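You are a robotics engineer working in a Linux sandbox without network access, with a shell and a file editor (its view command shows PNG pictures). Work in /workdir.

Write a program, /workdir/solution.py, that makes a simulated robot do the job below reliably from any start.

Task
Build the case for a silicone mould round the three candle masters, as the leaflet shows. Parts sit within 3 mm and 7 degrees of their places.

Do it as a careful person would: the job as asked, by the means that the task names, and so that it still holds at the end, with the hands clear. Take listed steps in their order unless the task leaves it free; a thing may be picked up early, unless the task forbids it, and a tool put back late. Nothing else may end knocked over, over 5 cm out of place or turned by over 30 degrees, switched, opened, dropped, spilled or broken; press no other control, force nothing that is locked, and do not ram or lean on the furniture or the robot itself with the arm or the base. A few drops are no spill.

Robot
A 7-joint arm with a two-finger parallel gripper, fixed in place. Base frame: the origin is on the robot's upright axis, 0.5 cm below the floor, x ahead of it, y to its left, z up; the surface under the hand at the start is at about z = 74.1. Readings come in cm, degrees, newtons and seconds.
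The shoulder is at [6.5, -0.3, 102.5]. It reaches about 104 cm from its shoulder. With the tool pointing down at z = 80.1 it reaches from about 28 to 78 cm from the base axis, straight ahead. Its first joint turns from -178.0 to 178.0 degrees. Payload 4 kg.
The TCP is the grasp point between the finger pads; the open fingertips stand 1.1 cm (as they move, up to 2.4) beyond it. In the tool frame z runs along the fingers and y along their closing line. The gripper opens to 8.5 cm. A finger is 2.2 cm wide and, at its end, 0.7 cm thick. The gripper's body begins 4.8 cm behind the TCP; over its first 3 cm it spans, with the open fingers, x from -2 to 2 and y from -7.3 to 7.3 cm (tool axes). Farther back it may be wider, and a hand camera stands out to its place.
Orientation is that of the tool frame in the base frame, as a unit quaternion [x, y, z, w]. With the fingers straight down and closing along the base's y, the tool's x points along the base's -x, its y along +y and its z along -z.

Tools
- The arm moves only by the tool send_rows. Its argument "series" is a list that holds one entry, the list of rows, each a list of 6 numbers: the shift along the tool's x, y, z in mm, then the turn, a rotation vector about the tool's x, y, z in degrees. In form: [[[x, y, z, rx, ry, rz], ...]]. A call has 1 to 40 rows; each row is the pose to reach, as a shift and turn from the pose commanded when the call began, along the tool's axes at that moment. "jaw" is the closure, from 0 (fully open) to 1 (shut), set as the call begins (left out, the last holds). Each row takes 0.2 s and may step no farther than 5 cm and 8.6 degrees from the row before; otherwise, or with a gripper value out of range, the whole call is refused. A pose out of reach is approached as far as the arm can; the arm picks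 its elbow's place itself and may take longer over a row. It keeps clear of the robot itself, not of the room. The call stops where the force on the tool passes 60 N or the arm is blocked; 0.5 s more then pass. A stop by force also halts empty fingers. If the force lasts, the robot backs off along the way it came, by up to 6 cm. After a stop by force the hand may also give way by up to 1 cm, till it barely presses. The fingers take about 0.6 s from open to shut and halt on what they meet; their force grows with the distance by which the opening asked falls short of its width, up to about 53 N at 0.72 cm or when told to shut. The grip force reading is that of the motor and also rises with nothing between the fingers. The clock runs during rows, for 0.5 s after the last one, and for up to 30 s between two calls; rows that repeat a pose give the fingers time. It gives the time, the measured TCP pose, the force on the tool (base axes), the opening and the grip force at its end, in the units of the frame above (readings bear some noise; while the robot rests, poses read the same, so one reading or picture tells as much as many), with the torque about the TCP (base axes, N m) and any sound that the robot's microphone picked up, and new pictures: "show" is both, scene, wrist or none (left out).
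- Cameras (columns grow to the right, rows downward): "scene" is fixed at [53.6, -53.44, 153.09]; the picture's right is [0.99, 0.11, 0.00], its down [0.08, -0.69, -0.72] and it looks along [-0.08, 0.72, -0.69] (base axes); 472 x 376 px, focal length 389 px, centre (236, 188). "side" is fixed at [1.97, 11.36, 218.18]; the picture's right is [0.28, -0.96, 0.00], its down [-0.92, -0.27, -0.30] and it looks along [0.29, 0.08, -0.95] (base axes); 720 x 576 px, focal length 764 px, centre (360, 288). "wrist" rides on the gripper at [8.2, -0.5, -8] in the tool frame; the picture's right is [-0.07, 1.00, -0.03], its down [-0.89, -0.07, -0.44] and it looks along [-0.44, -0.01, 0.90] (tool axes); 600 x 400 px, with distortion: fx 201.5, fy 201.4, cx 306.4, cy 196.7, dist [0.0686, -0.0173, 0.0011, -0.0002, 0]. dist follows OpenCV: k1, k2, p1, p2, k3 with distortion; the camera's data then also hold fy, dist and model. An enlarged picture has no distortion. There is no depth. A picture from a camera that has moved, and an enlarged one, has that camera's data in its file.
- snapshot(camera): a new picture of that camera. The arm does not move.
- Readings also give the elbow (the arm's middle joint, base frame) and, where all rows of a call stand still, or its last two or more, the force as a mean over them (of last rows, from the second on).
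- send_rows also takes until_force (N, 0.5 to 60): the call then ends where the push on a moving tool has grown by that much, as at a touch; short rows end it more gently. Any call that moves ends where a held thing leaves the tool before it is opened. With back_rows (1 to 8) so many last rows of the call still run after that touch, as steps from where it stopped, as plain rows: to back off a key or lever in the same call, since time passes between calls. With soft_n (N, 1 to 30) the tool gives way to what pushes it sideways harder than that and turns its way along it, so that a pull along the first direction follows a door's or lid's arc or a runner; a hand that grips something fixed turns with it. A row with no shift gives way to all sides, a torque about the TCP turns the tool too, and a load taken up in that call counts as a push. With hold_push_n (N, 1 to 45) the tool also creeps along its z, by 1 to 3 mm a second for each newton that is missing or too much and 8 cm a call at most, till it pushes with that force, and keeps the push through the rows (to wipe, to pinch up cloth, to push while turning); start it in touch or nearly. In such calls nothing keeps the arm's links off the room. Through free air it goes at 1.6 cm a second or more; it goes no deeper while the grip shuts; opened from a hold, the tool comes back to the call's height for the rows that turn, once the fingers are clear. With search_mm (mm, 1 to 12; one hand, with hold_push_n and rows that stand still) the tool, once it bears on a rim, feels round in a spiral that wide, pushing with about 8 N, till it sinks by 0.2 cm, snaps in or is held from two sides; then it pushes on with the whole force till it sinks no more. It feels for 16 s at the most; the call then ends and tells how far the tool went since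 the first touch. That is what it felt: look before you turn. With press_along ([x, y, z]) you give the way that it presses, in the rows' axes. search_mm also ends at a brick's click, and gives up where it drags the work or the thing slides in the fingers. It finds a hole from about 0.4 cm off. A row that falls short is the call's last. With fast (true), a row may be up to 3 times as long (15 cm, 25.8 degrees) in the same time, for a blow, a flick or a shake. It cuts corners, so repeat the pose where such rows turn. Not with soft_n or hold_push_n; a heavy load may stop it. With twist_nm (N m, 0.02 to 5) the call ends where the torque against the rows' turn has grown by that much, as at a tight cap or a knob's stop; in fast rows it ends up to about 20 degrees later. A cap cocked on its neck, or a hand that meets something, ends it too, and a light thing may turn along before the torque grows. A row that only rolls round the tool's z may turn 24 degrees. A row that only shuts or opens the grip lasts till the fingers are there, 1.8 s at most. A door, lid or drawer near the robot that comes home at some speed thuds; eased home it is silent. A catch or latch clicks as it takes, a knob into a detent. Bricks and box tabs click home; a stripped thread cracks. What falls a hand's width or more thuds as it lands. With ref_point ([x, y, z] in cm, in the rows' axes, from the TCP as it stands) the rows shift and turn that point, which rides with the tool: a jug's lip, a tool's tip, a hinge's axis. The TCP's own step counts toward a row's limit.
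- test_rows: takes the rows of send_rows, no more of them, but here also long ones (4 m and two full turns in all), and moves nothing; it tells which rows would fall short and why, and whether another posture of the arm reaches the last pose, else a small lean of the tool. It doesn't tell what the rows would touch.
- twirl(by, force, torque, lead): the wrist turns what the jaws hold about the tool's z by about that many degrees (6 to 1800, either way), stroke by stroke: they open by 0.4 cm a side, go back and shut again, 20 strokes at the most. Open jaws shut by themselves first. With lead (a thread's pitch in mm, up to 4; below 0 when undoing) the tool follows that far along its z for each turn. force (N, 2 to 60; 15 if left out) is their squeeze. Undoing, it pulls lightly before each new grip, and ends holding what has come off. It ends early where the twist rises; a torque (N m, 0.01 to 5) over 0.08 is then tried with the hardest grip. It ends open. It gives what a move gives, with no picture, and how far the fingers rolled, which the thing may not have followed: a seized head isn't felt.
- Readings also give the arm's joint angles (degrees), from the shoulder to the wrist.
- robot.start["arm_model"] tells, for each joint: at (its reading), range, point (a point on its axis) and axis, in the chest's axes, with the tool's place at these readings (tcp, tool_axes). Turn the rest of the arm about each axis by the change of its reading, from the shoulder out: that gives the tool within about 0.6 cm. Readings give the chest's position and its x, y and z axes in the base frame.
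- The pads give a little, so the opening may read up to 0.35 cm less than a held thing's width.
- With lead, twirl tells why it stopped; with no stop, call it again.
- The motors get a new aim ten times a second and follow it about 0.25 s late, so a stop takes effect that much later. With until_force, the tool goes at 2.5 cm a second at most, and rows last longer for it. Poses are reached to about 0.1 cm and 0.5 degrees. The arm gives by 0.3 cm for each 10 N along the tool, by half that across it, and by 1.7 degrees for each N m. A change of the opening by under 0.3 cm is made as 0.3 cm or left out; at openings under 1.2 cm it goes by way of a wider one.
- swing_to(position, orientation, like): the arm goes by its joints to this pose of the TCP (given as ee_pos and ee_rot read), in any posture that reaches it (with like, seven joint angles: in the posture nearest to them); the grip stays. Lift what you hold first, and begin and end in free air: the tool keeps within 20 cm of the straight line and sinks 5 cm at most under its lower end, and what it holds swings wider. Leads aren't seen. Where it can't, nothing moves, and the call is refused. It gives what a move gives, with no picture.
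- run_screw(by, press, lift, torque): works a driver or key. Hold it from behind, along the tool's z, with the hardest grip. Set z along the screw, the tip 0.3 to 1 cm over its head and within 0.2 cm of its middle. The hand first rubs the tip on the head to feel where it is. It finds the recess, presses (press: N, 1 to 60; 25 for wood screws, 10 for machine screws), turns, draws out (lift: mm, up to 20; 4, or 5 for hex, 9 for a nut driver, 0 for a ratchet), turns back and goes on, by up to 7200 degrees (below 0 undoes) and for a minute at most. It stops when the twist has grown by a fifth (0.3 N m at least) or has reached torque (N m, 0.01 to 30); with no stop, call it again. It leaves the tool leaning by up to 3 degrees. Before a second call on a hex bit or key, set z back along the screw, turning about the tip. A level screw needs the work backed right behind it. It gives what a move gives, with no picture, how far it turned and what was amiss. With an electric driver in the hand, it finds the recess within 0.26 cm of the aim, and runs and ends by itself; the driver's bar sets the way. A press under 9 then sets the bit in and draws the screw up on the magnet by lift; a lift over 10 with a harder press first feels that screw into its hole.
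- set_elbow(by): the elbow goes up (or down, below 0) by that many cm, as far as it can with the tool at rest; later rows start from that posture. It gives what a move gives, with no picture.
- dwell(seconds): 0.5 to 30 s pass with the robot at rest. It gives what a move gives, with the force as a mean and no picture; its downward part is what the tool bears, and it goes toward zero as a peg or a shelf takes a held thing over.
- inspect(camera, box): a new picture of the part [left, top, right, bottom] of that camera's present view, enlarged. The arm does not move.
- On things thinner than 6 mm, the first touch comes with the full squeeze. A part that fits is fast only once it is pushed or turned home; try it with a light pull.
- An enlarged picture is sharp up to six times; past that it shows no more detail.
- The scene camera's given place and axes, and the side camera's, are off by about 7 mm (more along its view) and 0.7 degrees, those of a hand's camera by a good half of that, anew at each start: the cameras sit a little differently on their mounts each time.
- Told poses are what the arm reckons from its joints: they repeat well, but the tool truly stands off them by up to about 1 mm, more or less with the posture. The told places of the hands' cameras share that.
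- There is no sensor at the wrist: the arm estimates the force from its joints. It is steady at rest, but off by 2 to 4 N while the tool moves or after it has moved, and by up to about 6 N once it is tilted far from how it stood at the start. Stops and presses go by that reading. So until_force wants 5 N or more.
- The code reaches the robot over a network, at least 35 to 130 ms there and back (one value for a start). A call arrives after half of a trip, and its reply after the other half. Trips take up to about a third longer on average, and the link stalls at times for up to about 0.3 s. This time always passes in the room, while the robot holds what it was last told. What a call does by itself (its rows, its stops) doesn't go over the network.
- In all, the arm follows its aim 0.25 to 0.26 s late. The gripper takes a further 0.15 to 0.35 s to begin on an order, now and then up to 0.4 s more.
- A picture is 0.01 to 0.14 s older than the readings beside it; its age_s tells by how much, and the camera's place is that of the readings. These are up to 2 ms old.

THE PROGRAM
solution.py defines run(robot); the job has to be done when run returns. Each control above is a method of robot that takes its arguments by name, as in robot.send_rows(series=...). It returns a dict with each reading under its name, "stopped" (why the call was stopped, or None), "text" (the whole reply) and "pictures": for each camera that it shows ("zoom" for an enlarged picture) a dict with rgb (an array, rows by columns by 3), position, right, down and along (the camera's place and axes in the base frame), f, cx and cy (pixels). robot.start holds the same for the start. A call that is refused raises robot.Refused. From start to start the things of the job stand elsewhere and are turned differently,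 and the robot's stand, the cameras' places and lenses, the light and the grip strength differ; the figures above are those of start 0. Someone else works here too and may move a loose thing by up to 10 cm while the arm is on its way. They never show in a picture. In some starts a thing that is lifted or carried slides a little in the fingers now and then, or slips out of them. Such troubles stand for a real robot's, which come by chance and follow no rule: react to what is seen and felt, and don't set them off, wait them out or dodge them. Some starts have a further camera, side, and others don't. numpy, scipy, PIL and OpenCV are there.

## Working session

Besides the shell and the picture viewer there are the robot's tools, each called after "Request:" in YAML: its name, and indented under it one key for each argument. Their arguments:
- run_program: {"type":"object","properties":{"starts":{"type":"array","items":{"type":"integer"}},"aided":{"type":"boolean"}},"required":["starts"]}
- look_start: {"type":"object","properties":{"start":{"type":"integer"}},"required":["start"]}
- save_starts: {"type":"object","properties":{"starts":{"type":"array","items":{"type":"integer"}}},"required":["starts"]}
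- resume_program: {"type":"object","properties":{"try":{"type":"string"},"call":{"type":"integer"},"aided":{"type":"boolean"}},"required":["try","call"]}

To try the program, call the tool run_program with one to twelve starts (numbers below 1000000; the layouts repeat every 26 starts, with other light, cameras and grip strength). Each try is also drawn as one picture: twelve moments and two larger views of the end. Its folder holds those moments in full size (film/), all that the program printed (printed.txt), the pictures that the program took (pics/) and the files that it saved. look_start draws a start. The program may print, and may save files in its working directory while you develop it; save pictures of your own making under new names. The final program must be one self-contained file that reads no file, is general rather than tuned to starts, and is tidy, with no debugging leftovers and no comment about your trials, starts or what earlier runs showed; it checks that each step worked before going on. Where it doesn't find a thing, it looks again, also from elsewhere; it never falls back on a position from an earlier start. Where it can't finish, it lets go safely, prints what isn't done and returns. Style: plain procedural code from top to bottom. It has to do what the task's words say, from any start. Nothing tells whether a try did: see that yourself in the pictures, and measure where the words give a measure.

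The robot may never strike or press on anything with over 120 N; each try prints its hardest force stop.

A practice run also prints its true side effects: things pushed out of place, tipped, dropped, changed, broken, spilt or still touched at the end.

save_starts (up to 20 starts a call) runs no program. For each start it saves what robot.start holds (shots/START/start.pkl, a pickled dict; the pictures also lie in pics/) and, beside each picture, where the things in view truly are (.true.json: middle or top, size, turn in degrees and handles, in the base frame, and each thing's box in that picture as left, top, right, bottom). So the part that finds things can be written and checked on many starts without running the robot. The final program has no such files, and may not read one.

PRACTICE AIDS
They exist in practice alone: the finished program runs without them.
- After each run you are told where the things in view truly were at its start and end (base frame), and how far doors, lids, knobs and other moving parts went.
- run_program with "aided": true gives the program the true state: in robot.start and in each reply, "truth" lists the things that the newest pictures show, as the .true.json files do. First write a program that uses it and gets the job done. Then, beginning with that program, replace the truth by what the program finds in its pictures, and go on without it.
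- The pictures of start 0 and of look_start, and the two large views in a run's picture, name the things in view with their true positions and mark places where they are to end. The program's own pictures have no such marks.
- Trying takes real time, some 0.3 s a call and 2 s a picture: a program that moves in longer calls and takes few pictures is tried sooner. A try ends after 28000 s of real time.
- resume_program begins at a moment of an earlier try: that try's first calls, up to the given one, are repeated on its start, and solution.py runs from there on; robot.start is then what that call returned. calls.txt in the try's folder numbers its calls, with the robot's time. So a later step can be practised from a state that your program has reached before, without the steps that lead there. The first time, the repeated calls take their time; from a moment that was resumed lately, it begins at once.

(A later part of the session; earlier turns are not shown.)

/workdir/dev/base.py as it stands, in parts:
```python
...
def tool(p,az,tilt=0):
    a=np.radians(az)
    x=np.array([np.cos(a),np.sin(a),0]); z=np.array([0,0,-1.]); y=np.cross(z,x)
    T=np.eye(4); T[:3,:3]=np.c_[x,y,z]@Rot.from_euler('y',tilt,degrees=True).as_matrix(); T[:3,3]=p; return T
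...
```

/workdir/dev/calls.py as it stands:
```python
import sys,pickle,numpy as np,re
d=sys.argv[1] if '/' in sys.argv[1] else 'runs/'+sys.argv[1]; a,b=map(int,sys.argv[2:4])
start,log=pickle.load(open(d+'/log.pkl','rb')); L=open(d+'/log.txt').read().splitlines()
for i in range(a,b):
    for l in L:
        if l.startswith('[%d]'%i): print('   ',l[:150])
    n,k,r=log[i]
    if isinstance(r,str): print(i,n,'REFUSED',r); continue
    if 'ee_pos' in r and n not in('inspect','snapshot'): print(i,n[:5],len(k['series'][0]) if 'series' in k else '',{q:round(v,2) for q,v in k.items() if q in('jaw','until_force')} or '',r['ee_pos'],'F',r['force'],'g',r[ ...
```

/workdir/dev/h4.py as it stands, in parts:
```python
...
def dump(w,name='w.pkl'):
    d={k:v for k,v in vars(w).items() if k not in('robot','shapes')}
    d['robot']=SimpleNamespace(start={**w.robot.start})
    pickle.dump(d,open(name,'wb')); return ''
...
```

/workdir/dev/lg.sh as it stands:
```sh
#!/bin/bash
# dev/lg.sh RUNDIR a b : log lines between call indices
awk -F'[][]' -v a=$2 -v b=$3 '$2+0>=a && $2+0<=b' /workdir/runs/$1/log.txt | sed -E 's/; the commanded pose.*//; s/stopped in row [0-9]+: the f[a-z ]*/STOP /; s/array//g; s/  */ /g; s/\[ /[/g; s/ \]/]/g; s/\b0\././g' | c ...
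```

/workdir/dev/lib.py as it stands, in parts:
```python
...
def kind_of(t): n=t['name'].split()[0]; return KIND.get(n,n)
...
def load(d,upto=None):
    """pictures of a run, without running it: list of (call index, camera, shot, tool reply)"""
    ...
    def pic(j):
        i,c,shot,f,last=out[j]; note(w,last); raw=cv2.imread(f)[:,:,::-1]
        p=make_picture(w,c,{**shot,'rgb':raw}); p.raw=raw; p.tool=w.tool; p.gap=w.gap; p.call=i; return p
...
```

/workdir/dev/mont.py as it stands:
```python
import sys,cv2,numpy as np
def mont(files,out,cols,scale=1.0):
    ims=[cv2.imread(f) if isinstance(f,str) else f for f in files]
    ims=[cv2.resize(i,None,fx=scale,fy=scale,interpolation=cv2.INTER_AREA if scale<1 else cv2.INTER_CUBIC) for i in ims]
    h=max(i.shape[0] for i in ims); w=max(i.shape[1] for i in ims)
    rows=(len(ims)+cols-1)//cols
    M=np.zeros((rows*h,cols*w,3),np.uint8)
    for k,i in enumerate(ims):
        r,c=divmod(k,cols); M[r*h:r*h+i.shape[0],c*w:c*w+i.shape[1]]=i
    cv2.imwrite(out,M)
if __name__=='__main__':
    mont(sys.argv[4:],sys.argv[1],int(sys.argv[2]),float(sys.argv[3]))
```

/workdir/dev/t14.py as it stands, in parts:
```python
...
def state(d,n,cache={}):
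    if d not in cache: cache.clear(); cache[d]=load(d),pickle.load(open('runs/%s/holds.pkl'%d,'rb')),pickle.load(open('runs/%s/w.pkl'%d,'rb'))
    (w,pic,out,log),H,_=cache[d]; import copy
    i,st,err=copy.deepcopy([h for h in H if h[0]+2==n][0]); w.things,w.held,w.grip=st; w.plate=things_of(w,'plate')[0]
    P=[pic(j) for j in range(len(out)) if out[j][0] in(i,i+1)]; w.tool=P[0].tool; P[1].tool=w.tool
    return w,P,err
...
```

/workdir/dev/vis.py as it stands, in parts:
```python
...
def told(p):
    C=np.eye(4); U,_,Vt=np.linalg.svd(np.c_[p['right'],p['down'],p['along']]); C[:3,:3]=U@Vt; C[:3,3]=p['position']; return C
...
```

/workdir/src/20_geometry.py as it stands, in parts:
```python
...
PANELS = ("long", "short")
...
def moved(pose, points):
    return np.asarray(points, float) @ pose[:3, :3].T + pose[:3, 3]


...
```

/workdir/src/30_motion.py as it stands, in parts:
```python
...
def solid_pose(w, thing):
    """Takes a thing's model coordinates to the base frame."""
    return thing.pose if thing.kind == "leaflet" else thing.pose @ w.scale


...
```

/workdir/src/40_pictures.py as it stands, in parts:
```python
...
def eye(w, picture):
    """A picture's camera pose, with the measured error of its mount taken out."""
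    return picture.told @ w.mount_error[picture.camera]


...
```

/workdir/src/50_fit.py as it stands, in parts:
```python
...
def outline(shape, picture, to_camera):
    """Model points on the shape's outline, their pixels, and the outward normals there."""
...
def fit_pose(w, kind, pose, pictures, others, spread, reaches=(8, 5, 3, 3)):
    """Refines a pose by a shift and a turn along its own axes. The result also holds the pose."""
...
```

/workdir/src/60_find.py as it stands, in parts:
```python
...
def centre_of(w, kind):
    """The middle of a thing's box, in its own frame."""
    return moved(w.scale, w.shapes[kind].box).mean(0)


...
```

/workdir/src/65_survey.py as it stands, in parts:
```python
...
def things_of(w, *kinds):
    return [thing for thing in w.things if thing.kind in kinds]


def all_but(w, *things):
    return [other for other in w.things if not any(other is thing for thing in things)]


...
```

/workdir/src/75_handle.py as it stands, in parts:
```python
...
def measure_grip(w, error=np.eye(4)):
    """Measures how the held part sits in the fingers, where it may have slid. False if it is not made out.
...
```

View /workdir/pics/m1.png

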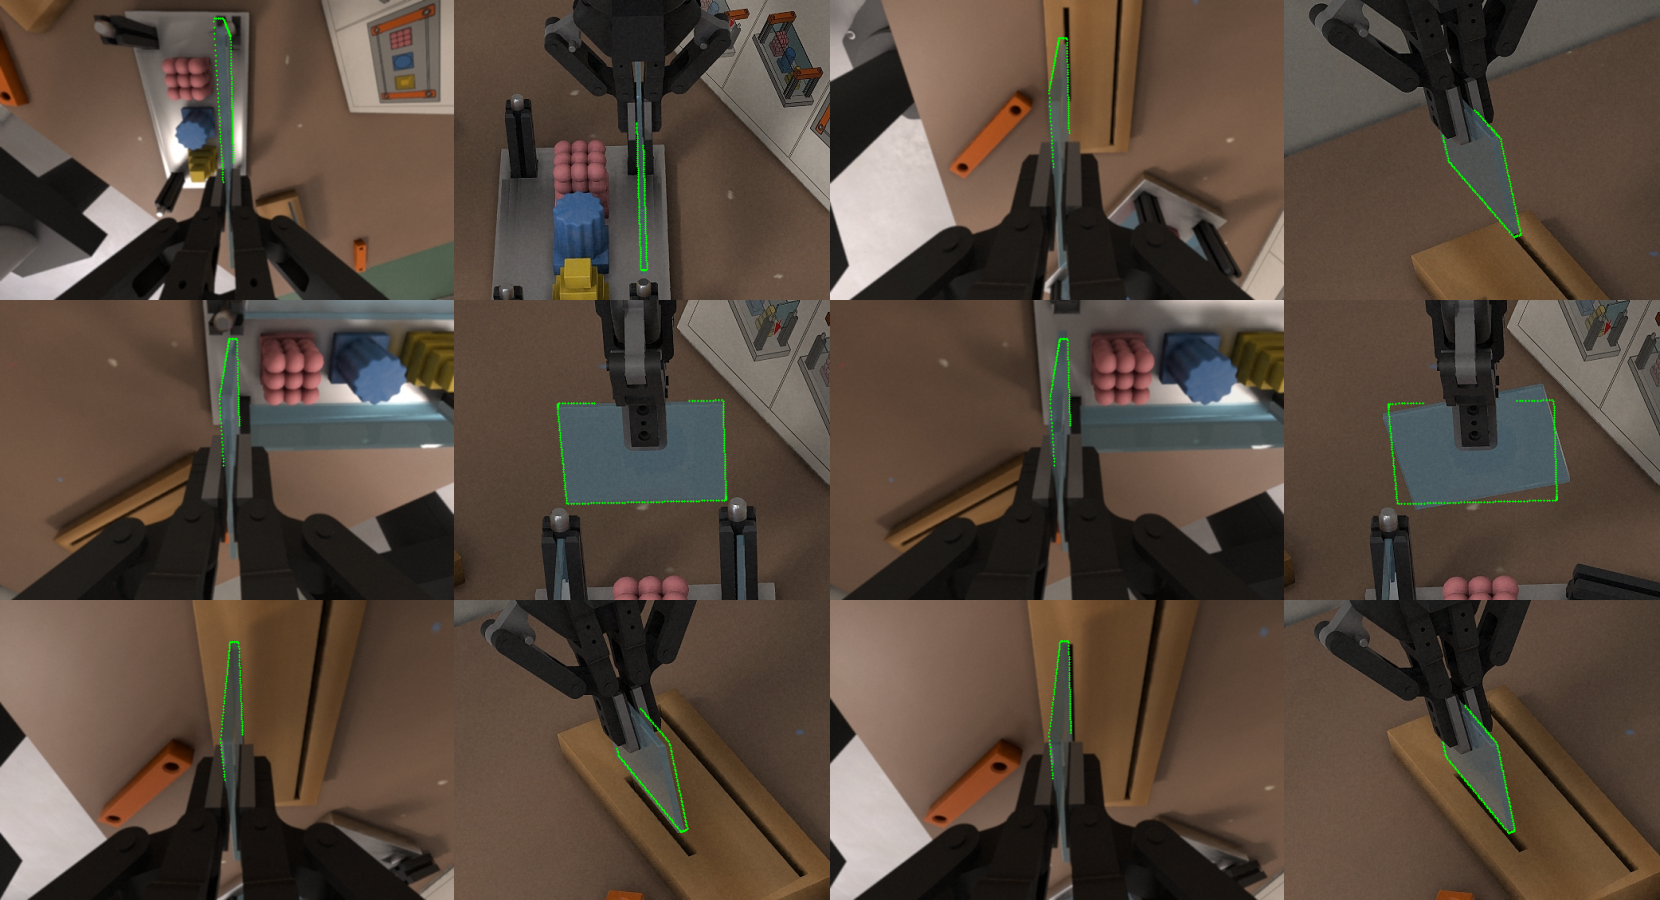

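```bash
cd /workdir; python3 dev/calls.py 027_start233 277 284 | cut -c1-110 | grep -v '^ '; cat > /tmp/a.py <<'EOF'
import sys; sys.path.insert(0,'/workdir/dev')
from t14 import *
d='027_start233'; w,P,err=state(d,327); w2,pic,out,log=load(d); ims=[]
for i in (277,284,285,307,324,326):
    p=pic([j for j in range(len(out)) if out[j][0]==i][0]); im=np.ascontiguousarray(np.clip(p.raw[:,:,::-1]*1.4,0,255).astype('uint8'))
    for t in things_of(w,'post'):
        pts,sp,nr=outline(w.shapes[t.kind],p,inv(eye(w,p))@solid_pose(w,t))
        for q in sp[::2]: cv2.circle(im,tuple(np.round(q).astype(int).tolist()),1,(0,255,0),-1)
    ims.append(cv2.resize(im,(500,int(im.shape[0]*500/im.shape[1])),interpolation=cv2.INTER_AREA))
mont(ims,'pics/m1.png',3)
EOF
python3 /tmp/a.py
```

```text
278 send_ 1 {'until_force': 7} [66.29, 8.75, 94.14] F [0.5, -1.8, -0.5] g 0.39 23.1  
279 send_ 22 {'until_force': 7} [66.44, 8.81, 86.54] F [0.3, -0.5, 0.0] g 0.39 23.2  stopped in row 22: the fo
280 send_ 3 {'until_force': 15} [66.34, 8.76, 85.98] F [0.1, -0.9, 5.2] g 0.39 23.6  
281 send_ 6 {'jaw': 0.72} [66.31, 8.76, 85.96] F [-0.2, -0.8, 2.4] g 2.39 0.1  
282 send_ 4  [66.29, 8.8, 89.98] F [-0.6, -0.4, 0.0] g 2.39 0.1  
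283 send_ 6 {'jaw': 0.0} [66.29, 8.8, 89.95] F [-0.7, -1.3, -0.1] g 8.51 0.0  
```

View /workdir/pics/m1.png

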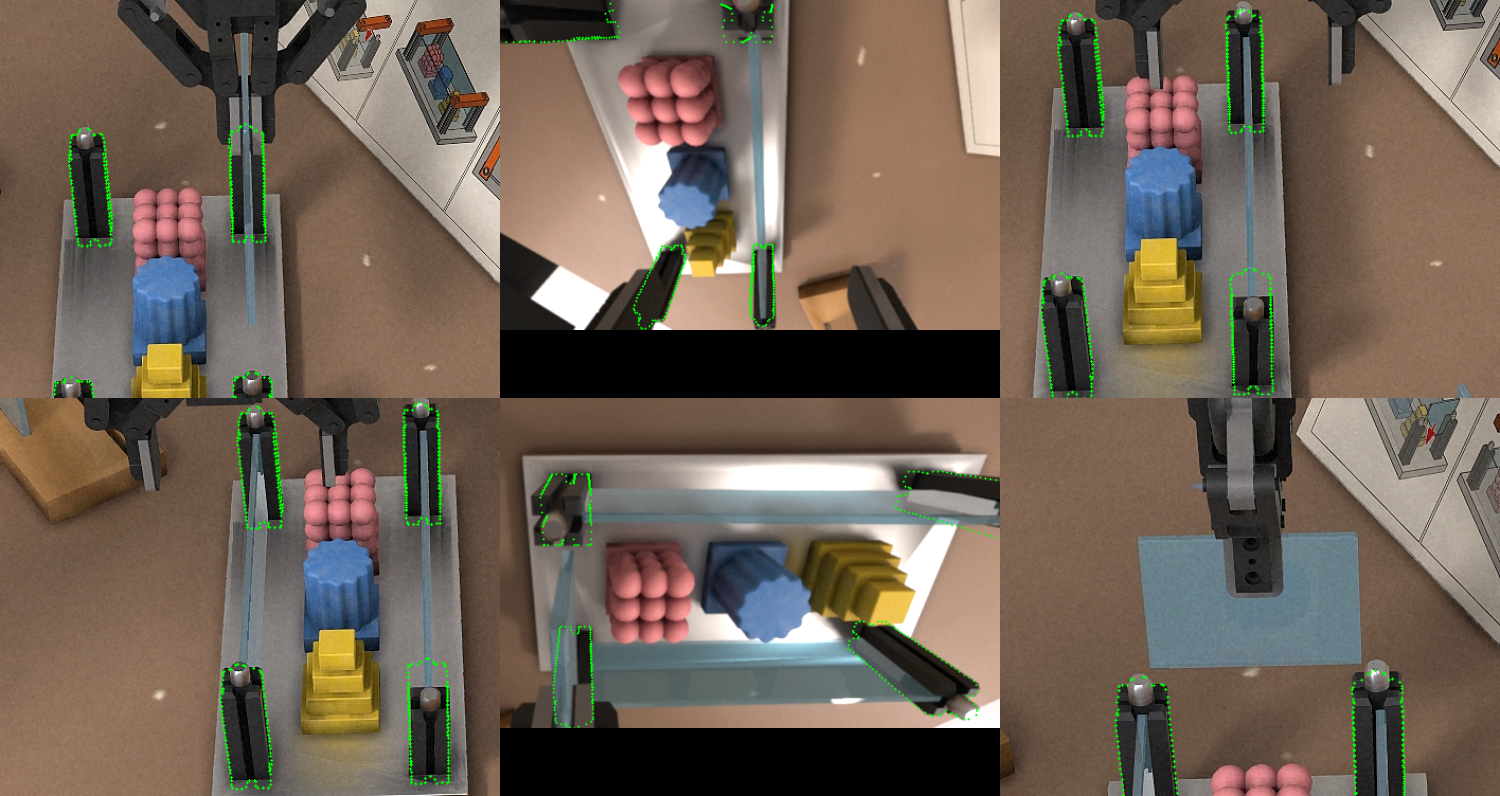

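```bash
cd /workdir
cat > dev/t15.py <<'EOF'
# held panel: error of in-hand estimates against truth
from t14 import *
import lib
def truth_of(log,n,part):
    T=[t for i in (n-2,n-1) for t in log[i][2].get('truth') or [] if kind_of(t)==part.kind]
    c=moved(part.pose,centre_of(W,part.kind)); T=[t for t in T if norm(t['centre']-c)<3]
    return T[0] if T else None
rows=[]
for d in sorted(sum([glob.glob('runs/%s*'%r) for r in sys.argv[1:]],[])):
    d=d[5:]
    try: H=pickle.load(open('runs/%s/holds.pkl'%d,'rb'))
    except Exception: continue
    log=pickle.load(open('runs/%s/log.pkl'%d,'rb'))[1]
    for n in [h[0]+2 for h in H if h[1][1].kind in PANELS][:16]:
        w,P,err=state(d,n); W=w; P[1].told=err@P[1].told; part=w.held; part.pose=w.tool@w.grip.pose; t=truth_of(log,n,part)
        if t is None: continue
        c=centre_of(w,part.kind); ray=moved(part.pose,c)-P[1].told[:3,3]; face=abs(ray@part.pose[:3,1])/norm(ray)
        def e(pose):
            pose=inv(err)@pose; v=pose[:3,:3].T@(moved(pose,c)-t['centre']); return [v[0],v[2],np.degrees(np.arccos(min(1,abs(pose[2,2]))))-min(t['tilt'],180-t['tilt'])]
        prior=e(part.pose); r=max((fit_pose(w,part.kind,part.pose,P[1:],all_but(w,part),(.6,.1,.6,.3,5,.3),re) for re in ((8,5,4),(32,22,15,10,7,5,4))),key=lambda r:r.share)
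        lib.LOG=lambda *a:0; Q=list(P); lib.look_at=lambda *a:Q; P[1].told=inv(err)@P[1].told; measure_grip(w,err)
        rows.append((d,n,part.kind,not np.allclose(err,np.eye(4)),face,r.share,r.in_view[0],*prior,*e(part.pose),*e(r.pose)))
pickle.dump(rows,open('/tmp/rows.pkl','wb')); print(len(rows))
EOF
timeout 570 python3 dev/t15.py 025 027; cat > /tmp/a.py <<'EOF'
import pickle,numpy as np
np.set_printoptions(precision=2,suppress=True,linewidth=170)
R=pickle.load(open('/tmp/rows.pkl','rb')); A=np.array([r[3:] for r in R],float)
for seat in (0,1):
  for lo,hi in ((0,.1),(.1,.2),(.2,.3),(.3,.45),(.45,1)):
    k=(A[:,0]==seat)&(A[:,1]>=lo)&(A[:,1]<hi)
    if k.any(): print(seat,lo,k.sum(),'share %.2f'%A[k,2].min(),'med',np.median(abs(A[k,4:]),0),'max',abs(A[k,7:]).max(0))
EOF
python3 /tmp/a.py
```

```text
192
0 0 11 share 0.97 med [0.04 0.13 0.35 0.04 0.13 0.41 0.06 0.1  0.52] max [0.13 0.82 6.32 0.87 0.57 1.11]
0 0.1 10 share 0.92 med [0.08 0.3  0.39 0.08 0.23 0.37 0.2  0.18 0.39] max [0.23 0.76 2.11 0.49 0.53 1.18]
0 0.2 9 share 0.98 med [0.08 0.22 0.42 0.09 0.17 0.46 0.26 0.13 0.53] max [0.27 0.26 1.31 0.47 0.33 0.98]
0 0.3 12 share 0.79 med [0.06 0.09 0.19 0.06 0.07 0.32 0.08 0.07 0.4 ] max [0.21 0.2  0.7  0.15 0.2  0.56]
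0 0.45 42 share 0.33 med [0.05 0.08 0.25 0.04 0.05 0.25 0.05 0.07 0.19] max [0.13 0.22 1.05 0.16 0.59 4.87]
1 0 9 share 0.75 med [0.11 0.13 0.23 0.11 0.14 0.67 0.11 0.1  1.19] max [ 0.94  1.72 11.04  1.21  1.96  9.38]
1 0.1 15 share 0.79 med [0.08 0.15 0.31 0.07 0.09 0.67 0.09 0.11 0.7 ] max [0.21 0.87 5.69 0.42 0.41 4.36]
1 0.2 12 share 0.78 med [0.04 0.12 0.29 0.04 0.13 0.28 0.07 0.07 0.36] max [0.12 0.31 2.84 0.39 0.28 2.16]
1 0.3 15 share 0.83 med [0.04 0.05 0.16 0.04 0.04 0.23 0.06 0.07 0.27] max [0.13 0.18 0.58 0.16 0.2  1.02]
1 0.45 57 share 0.36 med [0.05 0.11 0.26 0.04 0.05 0.33 0.05 0.05 0.35] max [0.19 0.17 1.24 0.19 0.22 1.02]
```

```bash
cd /workdir && wc -l src/*.py && cat src/10_head.py src/20_geometry.py src/30_motion.py
```

```text
   16 src/10_head.py
  174 src/20_geometry.py
  188 src/30_motion.py
   87 src/40_pictures.py
   69 src/45_colour.py
  109 src/50_fit.py
  117 src/55_plate.py
   97 src/60_find.py
   57 src/62_leaflet.py
   30 src/63_fallen.py
  117 src/65_survey.py
  142 src/68_review.py
  342 src/70_plan.py
  287 src/75_handle.py
   33 src/90_run.py
 1865 total
"""Builds the mould case: masters, corner posts, long panels, short panels, tie bars.

Parts are found by colour in the hand camera's pictures, and their poses are
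measured by fitting solid models to the picture edges. Lengths are in cm, angles
in degrees and poses are 4 x 4 matrices. A part's origin is the middle of its foot.
"""
from itertools import chain, product
from types import SimpleNamespace

import cv2
import numpy as np
from numpy.linalg import inv, norm
from scipy import ndimage
from scipy.spatial import ConvexHull, KDTree
from scipy.spatial.transform import Rotation

MASTERS = ("bubble", "fluted", "stepped")
PANELS = ("long", "short")
BASES = ("plate", "block")
COUNTS = {"bubble": 1, "fluted": 1, "stepped": 1, "post": 4, "tie": 2, "long": 2, "short": 2}
NAMES = {"bubble": "bubble master", "fluted": "fluted master", "stepped": "stepped master",
         "post": "corner post", "long": "long panel", "short": "short panel", "tie": "tie bar"}

# Proportions of the kit. Its scale across and its scale upright are measured.
PLATE_TOP, PEG_TOP, SOCKET_FLOOR = 1.6, 2.4, 0.8
POST_SHOULDER, POST_TOP = 7.48, 8.5
PEG_PITCH, POST_X, POST_Y = 6.0, 10.0, 4.75
SLOT_FLOOR, SLOT_Y, BLOCK_TOP = 0.57, 2.2, 2.0
# Where a master is held if its plinth is out of reach: place across, half width, lowest height.
HEADS = {"bubble": (-0.64, 2.07, 3.2), "fluted": (0, 1.88, 3.0), "stepped": (0, 0.92, 3.7)}

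# The arm's links, and the longest stretch from shoulder to wrist that is used.
UPPER_ARM, FOREARM, HAND_LENGTH, STRETCH = 42.08, 31.43, 30.95, 72.9
ELBOW_ASIDE = np.array([-0.5, 0, -1, 0, 0.6, 0, -0.3])
FULL_GAP, PULL_GAP = 8.53, 6.0
HOVER = 0.8
FINGERS_DOWN = np.diag([1.0, -1.0, -1.0, 1.0])


# ---------------------------------------------------------------- poses

def frame(shift=(0, 0, 0), turn=(0, 0, 0)):
    pose = np.eye(4)
    pose[:3, :3] = cv2.Rodrigues(np.radians(np.array(turn, float)))[0]
    pose[:3, 3] = shift
    return pose


def upright(place, yaw):
    return frame(place, (0, 0, yaw))


def hand_pose(place, yaw, tilt=0.0, lean=0.0):
    """Fingers down with the camera towards yaw, then turned about the tool's y and x."""
    return upright(place, yaw) @ FINGERS_DOWN @ frame(turn=(0, tilt, 0)) @ frame(turn=(lean, 0, 0))


def raised(pose, by):
    return frame((0, 0, by)) @ pose


def moved(pose, points):
    return np.asarray(points, float) @ pose[:3, :3].T + pose[:3, 3]


def turn_of(pose):
    return Rotation.from_matrix(pose[:3, :3]).as_rotvec(degrees=True)


def heading(vector):
    return np.degrees(np.arctan2(vector[1], vector[0]))


def direction(yaw):
    return np.array([np.cos(np.radians(yaw)), np.sin(np.radians(yaw)), 0.0])


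def between(first, last, share):
    step = inv(first) @ last
    return first @ frame(step[:3, 3] * share, turn_of(step) * share)


def beyond(bounds, points):
    """How far points lie outside a convex outline, seen from above."""
    return (points[..., :2] @ bounds[:, :2].T + bounds[:, 2]).max(-1)


# ---------------------------------------------------------------- shapes

def cuboid(xs, ys, zs):
    return np.array(list(product(xs, ys, zs)), float)


def brick(half_x, half_y, low, high):
    return cuboid((-half_x, half_x), (-half_y, half_y), (low, high))


def lathed(rings, x=0.0, y=0.0, sides=16):
    return np.array([radius * direction(360 * k / sides) + (x, y, z)
                     for radius, z in rings for k in range(sides)])


def surface_points(corners, spacing):
    """Points over the faces of a block whose corners are ordered as by cuboid."""
    edges = corners[[4, 2, 1]] - corners[0]
    shares = np.array(list(product(*[np.linspace(0, 1, int(norm(edge) / spacing) + 2) for edge in edges])))
    return corners[0] + shares[((shares == 0) | (shares == 1)).any(1)] @ edges


def outside_by(shape, points):
    """How far points lie outside a shape."""
    heights = points @ shape.faces[:, :3].T + shape.faces[:, 3]
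    return np.maximum.reduceat(heights, shape.first_face, axis=1).min(1)


def make_shape(solids, spacing, per_edge=1):
    """A union of convex solids: their faces, points along their edges, their box and points over their skin."""
    faces, first_face, rows = [], [], []
    for corners in solids:
        hull = ConvexHull(corners)
        planes = hull.equations
        first_face.append(len(faces))
        faces.extend(np.unique(planes.round(6) + 0.0, axis=0))
        for i, k in product(range(len(planes)), range(3)):
            j = hull.neighbors[i, k]
            if j > i and planes[i, :3] @ planes[j, :3] < 0.9999:
                a, b = corners[np.delete(hull.simplices[i], k)]
                count = max(per_edge, round(norm(b - a) / spacing))
                rows += [[a + (b - a) * (n + 0.5) / count, (b - a) / count, planes[i, :3], planes[j, :3]]
                         for n in range(count)]
    points, steps, left, right = np.array(rows).transpose(1, 0, 2)
    corners = np.vstack(solids)
    low, high = corners.min(0) * (1, 1, 0), corners.max(0)
    shape = SimpleNamespace(faces=np.array(faces), first_face=first_face, points=points, steps=steps,
                            left=left, right=right, low=low, high=high, box=cuboid(*zip(low, high)))
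    flat = surface_points(cuboid(*zip(corners.min(0), high)), max(0.5, spacing))
    outermost = points[np.argsort(-norm(points - (low + high) / 2, axis=1))]
    thinned = np.unique(outermost // 0.6, axis=0, return_index=True)[1]
    shape.skin = np.vstack([flat[outside_by(shape, flat) < 0.12], outermost[thinned]])
    return shape


def make_shapes():
    plinth = brick(2.1, 2.1, 0, 1.1)
    ball = [(0.8 * np.cos(a), 0.77 * np.sin(a)) for a in np.radians(range(-75, 76, 30))]
    balls = [lathed([(r, z + level) for r, z in ball], x, y, 12)
             for x, y, level in product((-1.275, 0, 1.275), (-1.275, 0, 1.275), (1.8, 3.07, 4.34))
             if x or y or level > 4]
    flute = np.vstack([brick(1.88, 0.1, 0.9, 5.0), brick(1.6, 0.34, 0.9, 5.0)])
    flutes = [moved(upright((0, 0, 0), yaw), flute) for yaw in range(0, 180, 30)]
    steps = [brick(half, half, top - 1.5, top) for half, top in ((1.72, 2.4), (1.32, 3.7), (0.92, 5.0))]
    rib = np.vstack([cuboid((0.25, 1), (0.25, 1), (0, 6.95)), cuboid((0.4, 0.88), (0.4, 0.88), [POST_SHOULDER])])
    ribs = [rib * (i, j, 1) for i, j in product((-1, 1), (-1, 1))]
    pin = lathed([(0.5, 7.0), (0.5, 8.15), (0.33, POST_TOP - 0.05)])
    return {
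        "plate": make_shape([brick(12.5, 6.75, PLATE_TOP - 0.09, PLATE_TOP - 0.06)], 0.25),
        "bubble": make_shape([plinth] + balls, 0.2),
        "fluted": make_shape([plinth, lathed([(1.69, 0.9), (1.69, 5.0)], sides=12)] + flutes, 0.2),
        "stepped": make_shape([plinth] + steps, 0.2),
        "post": make_shape(ribs + [brick(0.5, 0.5, 0, 7.0), pin], 0.15),
        "long": make_shape([brick(9.45, 0.2, 0, 6.37)], 0.2, per_edge=8),
        "short": make_shape([brick(4.2, 0.2, 0, 6.37)], 0.15, per_edge=8),
        "tie": make_shape([brick(6.0, 1.0, 0.03, 1.55)], 0.2),
        "block": make_shape([brick(10.5, 4.0, 0, BLOCK_TOP - 0.06)], 0.4),
        "leaflet": make_shape([brick(20, 0.1, 0, 28.5)], 0.8),
    }


def fingertip(gap):
    """How far the fingertips stand beyond the TCP at this opening."""
    return np.sqrt(5.75 ** 2 - (gap / 2 - 0.55) ** 2) - 3.3


def hand_boxes(gap):
    """Low and high corners of the boxes that enclose the hand, in the tool frame."""
    tip, y = fingertip(gap), gap / 2
    finger = np.array([[(-1.1, y, tip - 1.2), (1.1, y + 0.85, tip)],
                       [(-1.1, y, tip - 3.8), (1.1, y + 1.45, tip - 1.2)],
                       [(-2.0, y, tip - 6.2), (2.0, y + 3.2, tip - 3.8)],
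                       [(-2.0, 0.0, -10.0), (2.0, max(y + 3.2, 6.5), min(tip - 6.2, -4.8))]])
    other = np.sort(finger * (1, -1, 1), axis=1)
    body = np.array([[(-3.8, -4.4, -12.0), (3.8, 4.4, -6.2)],
                     [(-4.7, -4.7, -25.0), (4.7, 4.7, -10.0)],
                     [(-6.0, -6.0, -36.0), (6.0, 6.0, -25.0)],
                     [(-6.6, -2.5, -13.0), (-3.0, 2.5, -5.8)],
                     [(4.0, -2.6, -14.0), (11.5, 2.6, -6.7)],
                     [(4.0, -4.8, -19.0), (10.0, 4.8, -12.0)]])
    return np.concatenate([finger, other, body])


# ---------------------------------------------------------------- reach and clearance

def posture(w, pose, stretch=STRETCH):
    """Joint angles that give this tool pose with the elbow up, or None."""
    wrist = pose[:3, 3] - HAND_LENGTH * pose[:3, 2] - w.shoulder
    span = norm(wrist)
    if not 30 < span <= stretch or norm(wrist[:2]) < 22:
        return None
    bend = np.arccos((span ** 2 - UPPER_ARM ** 2 - FOREARM ** 2) / (2 * UPPER_ARM * FOREARM))
    slope = (np.arctan2(norm(wrist[:2]), wrist[2])
             - np.arctan2(FOREARM * np.sin(bend), UPPER_ARM + FOREARM * np.cos(bend)))
    slope, bend = np.degrees([slope, bend])
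    rest = frame(turn=(0, -slope - bend, 0)) @ frame(turn=(0, 0, -heading(wrist))) @ pose
    twist = -heading(rest[:2, 2])
    nod = np.degrees(np.arccos(np.clip(rest[2, 2], -1, 1)))
    roll = heading(rest[2, :2])
    if abs(twist) > 100:
        twist, nod, roll = twist % 360 - 180, -nod, roll % 360 - 180
    if abs(nod) > 112 or abs(roll) > 170:
        return None
    return np.array([heading(wrist), slope, 0.0, bend, twist, nod, roll])


def pose_at(w, joints):
    pose = frame(w.shoulder)
    lengths = (0, 0, 0, UPPER_ARM, FOREARM, 0, HAND_LENGTH)
    axes = np.array([(0, 0, 1), (0, 1, 0), (0, 0, -1), (0, 1, 0), (0, 0, -1), (0, 1, 0), (0, 0, -1)])
    for length, axis, angle in zip(lengths, axes, joints):
        pose = pose @ frame((0, 0, length), axis * angle)
    return pose @ frame(turn=(0, 0, 180))


def bearing(w, place):
    return heading(np.asarray(place)[:2] - w.shoulder[:2])


def drawn_in(w, pose, by):
    """The pose, shifted towards the robot."""
    return frame(-by * direction(bearing(w, pose[:3, 3]))) @ pose


def within_reach(w, pose, stretch=STRETCH - 0.5):
    """The pose, drawn towards the robot as far as the arm's length demands."""
    wrist = pose[:3, 3] - HAND_LENGTH * pose[:3, 2] - w.shoulder
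    excess = norm(wrist[:2]) - np.sqrt(max(stretch ** 2 - wrist[2] ** 2, 1.0))
    return frame(-max(excess + 0.01, 0) * direction(heading(wrist))) @ pose


def solid_pose(w, thing):
    """Takes a thing's model coordinates to the base frame."""
    return thing.pose if thing.kind == "leaflet" else thing.pose @ w.scale


def skin(w, thing):
    """Points spread over a thing's surface, in the base frame."""
    return moved(solid_pose(w, thing), w.shapes[thing.kind].skin)


def obstacles(w, *except_for):
    clouds = [skin(w, t) for t in w.things if t is not w.held and not any(t is e for e in except_for)]
    return np.vstack(clouds + [np.zeros((0, 3))])


def box_clearance(boxes, points):
    """Least distance from the boxes to the points, up to 3 cm."""
    for axis, low, high in zip(range(3), boxes[:, 0].min(0) - 3, boxes[:, 1].max(0) + 3):
        points = points[(points[:, axis] > low) & (points[:, axis] < high)]
    squares = sum(np.maximum(low[:, None] - values, values - high[:, None]).clip(0) ** 2
                  for values, low, high in zip(points.T, boxes[:, 0].T, boxes[:, 1].T))
    return np.sqrt(squares.min(initial=9.0))


def plane_clearance(boxes, pose, plane):
    """How far each box stands on the free side of a plane."""
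    local = plane @ pose
    return (boxes * local[:3]).min(1).sum(1) + local[3]


def load_of(w, pose, gap):
    """The boxes of the hand and of what it holds, each with their pose."""
    load = [(hand_boxes(gap), pose)]
    if w.held is not None:
        shape = w.shapes[w.held.kind]
        load.append((moved(w.scale, [shape.low, shape.high])[None], pose @ w.grip.pose))
    return load


def clearance_of(w, boxes, pose, cloud):
    """Least distance from the boxes at this pose to the wall and the cloud, up to 3 cm."""
    return min(box_clearance(boxes, moved(inv(pose), cloud)), plane_clearance(boxes, pose, w.wall).min())


def off_wall(w, pose):
    """The pose, shifted till the open hand and what it holds are well clear of the wall."""
    room = min(plane_clearance(boxes, at, w.wall).min() for boxes, at in load_of(w, pose, FULL_GAP))
    return frame(max(4 - room, 0) * w.wall[:3]) @ pose


# ---------------------------------------------------------------- moving

def note(w, reply):
    """Keeps the readings of a reply."""
    w.reply = reply
    w.tool = frame(reply["ee_pos"], Rotation.from_quat(reply["ee_rot"]).as_rotvec(degrees=True))
    w.gap = reply["finger_gap"]
    if w.held is not None:
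        w.held.pose = w.tool @ w.grip.pose


def glide(w, goals, speed=12.0, rest=0, **options):
    """Moves in straight lines through the goals, at cm a second. False if it was stopped."""
    rows, last = [], w.aim
    for goal in goals:
        step = inv(last) @ goal
        count = int(max(norm(step[:3, 3]) / (0.2 * speed), norm(turn_of(step)) / 6.0)) + 1
        for k in range(1, count + 1):
            row = inv(w.aim) @ between(last, goal, k / count)
            rows.append(np.r_[10 * row[:3, 3], turn_of(row)].round(4).tolist())
        last = goal
    rows += rows[-1:] * rest
    if len(rows) > 40:
        halves = [goals[:-1], goals[-1:]] if len(goals) > 1 else [[between(w.aim, last, 0.5)], goals]
        return glide(w, halves[0], speed, **options) and glide(w, halves[1], speed, rest, **options)
    note(w, w.robot.send_rows(series=[rows], **options))
    w.aim = w.tool if w.reply["stopped"] else last
    return not w.reply["stopped"]


def set_gap(w, gap):
    """Sets the opening and waits for the fingers."""
    glide(w, [w.aim], rest=5, jaw=float(np.clip(1 - gap / FULL_GAP, 0, 1)))


def swing(w, goal):
    """Goes by the joints to a pose in free air, with the elbow aside if need be. False if it did not get there."""
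    joints, here = posture(w, goal), np.array(w.reply["joint angles"])
    if joints is None:
        return False
    for swivel in (0, 15, 35):
        try:
            note(w, w.robot.swing_to(position=goal[:3, 3].tolist(), like=(joints + swivel * ELBOW_ASIDE).tolist(),
                                     orientation=Rotation.from_matrix(goal[:3, :3]).as_quat().tolist()))
        except w.robot.Refused:
            if np.abs(joints - here).max() > 100:
                return swing(w, pose_at(w, (here + joints) / 2)) and swing(w, goal)
            continue
        w.aim = w.tool if w.reply["stopped"] else goal
        return not w.reply["stopped"]
    return False


def route_clearance(w, route, cloud):
    """Least clearance on a way by the joints through these poses; below zero if there is no such way."""
    stops = [np.array(w.reply["joint angles"])] + [posture(w, pose) for pose in route]
    if any(joints is None for joints in stops):
        return -1.0
    least = 3.0
    for first, last in zip(stops, stops[1:]):
        way = [pose_at(w, q) for q in np.linspace(first, last, int(np.abs(last - first).max() / 2.5) + 3)]
        if norm((way[0] + way[-1])[:3, 3] / 2 - pose_at(w, (first + last) / 2)[:3, 3]) > 17:
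            return -1.0
        for pose in way[1:]:
            least = min([least] + [clearance_of(w, boxes, at, cloud) for boxes, at in load_of(w, pose, w.gap)])
    return least


def travel(w, goal):
    """Swings as near to the goal as wall and wrist allow, by a way round where the direct one comes near something."""
    goals = [drawn_in(w, off_wall(w, goal), by) for by in (0, 2, 4, 7)]
    goals = [pose for pose in goals if posture(w, pose) is not None]
    if not goals:
        return False
    cloud, goal = obstacles(w), goals[0]
    middle = pose_at(w, (w.reply["joint angles"] + posture(w, goal)) / 2)
    routes = [[goal]]
    for up, inward in ((1, 0), (4, 0), (4, 10), (8, 0), (10, 12)):
        detour = [within_reach(w, raised(drawn_in(w, pose, inward), up)) for pose in (w.aim, middle, goal)]
        routes += [[detour[1], goal], detour + [goal]]
    best, most = None, 0.3
    for route in routes:
        clearance = route_clearance(w, route, cloud)
        if clearance > most:
            best, most = route, clearance
        if most > 2.0:
            break
    return best is not None and all(swing(w, pose) for pose in best)
```

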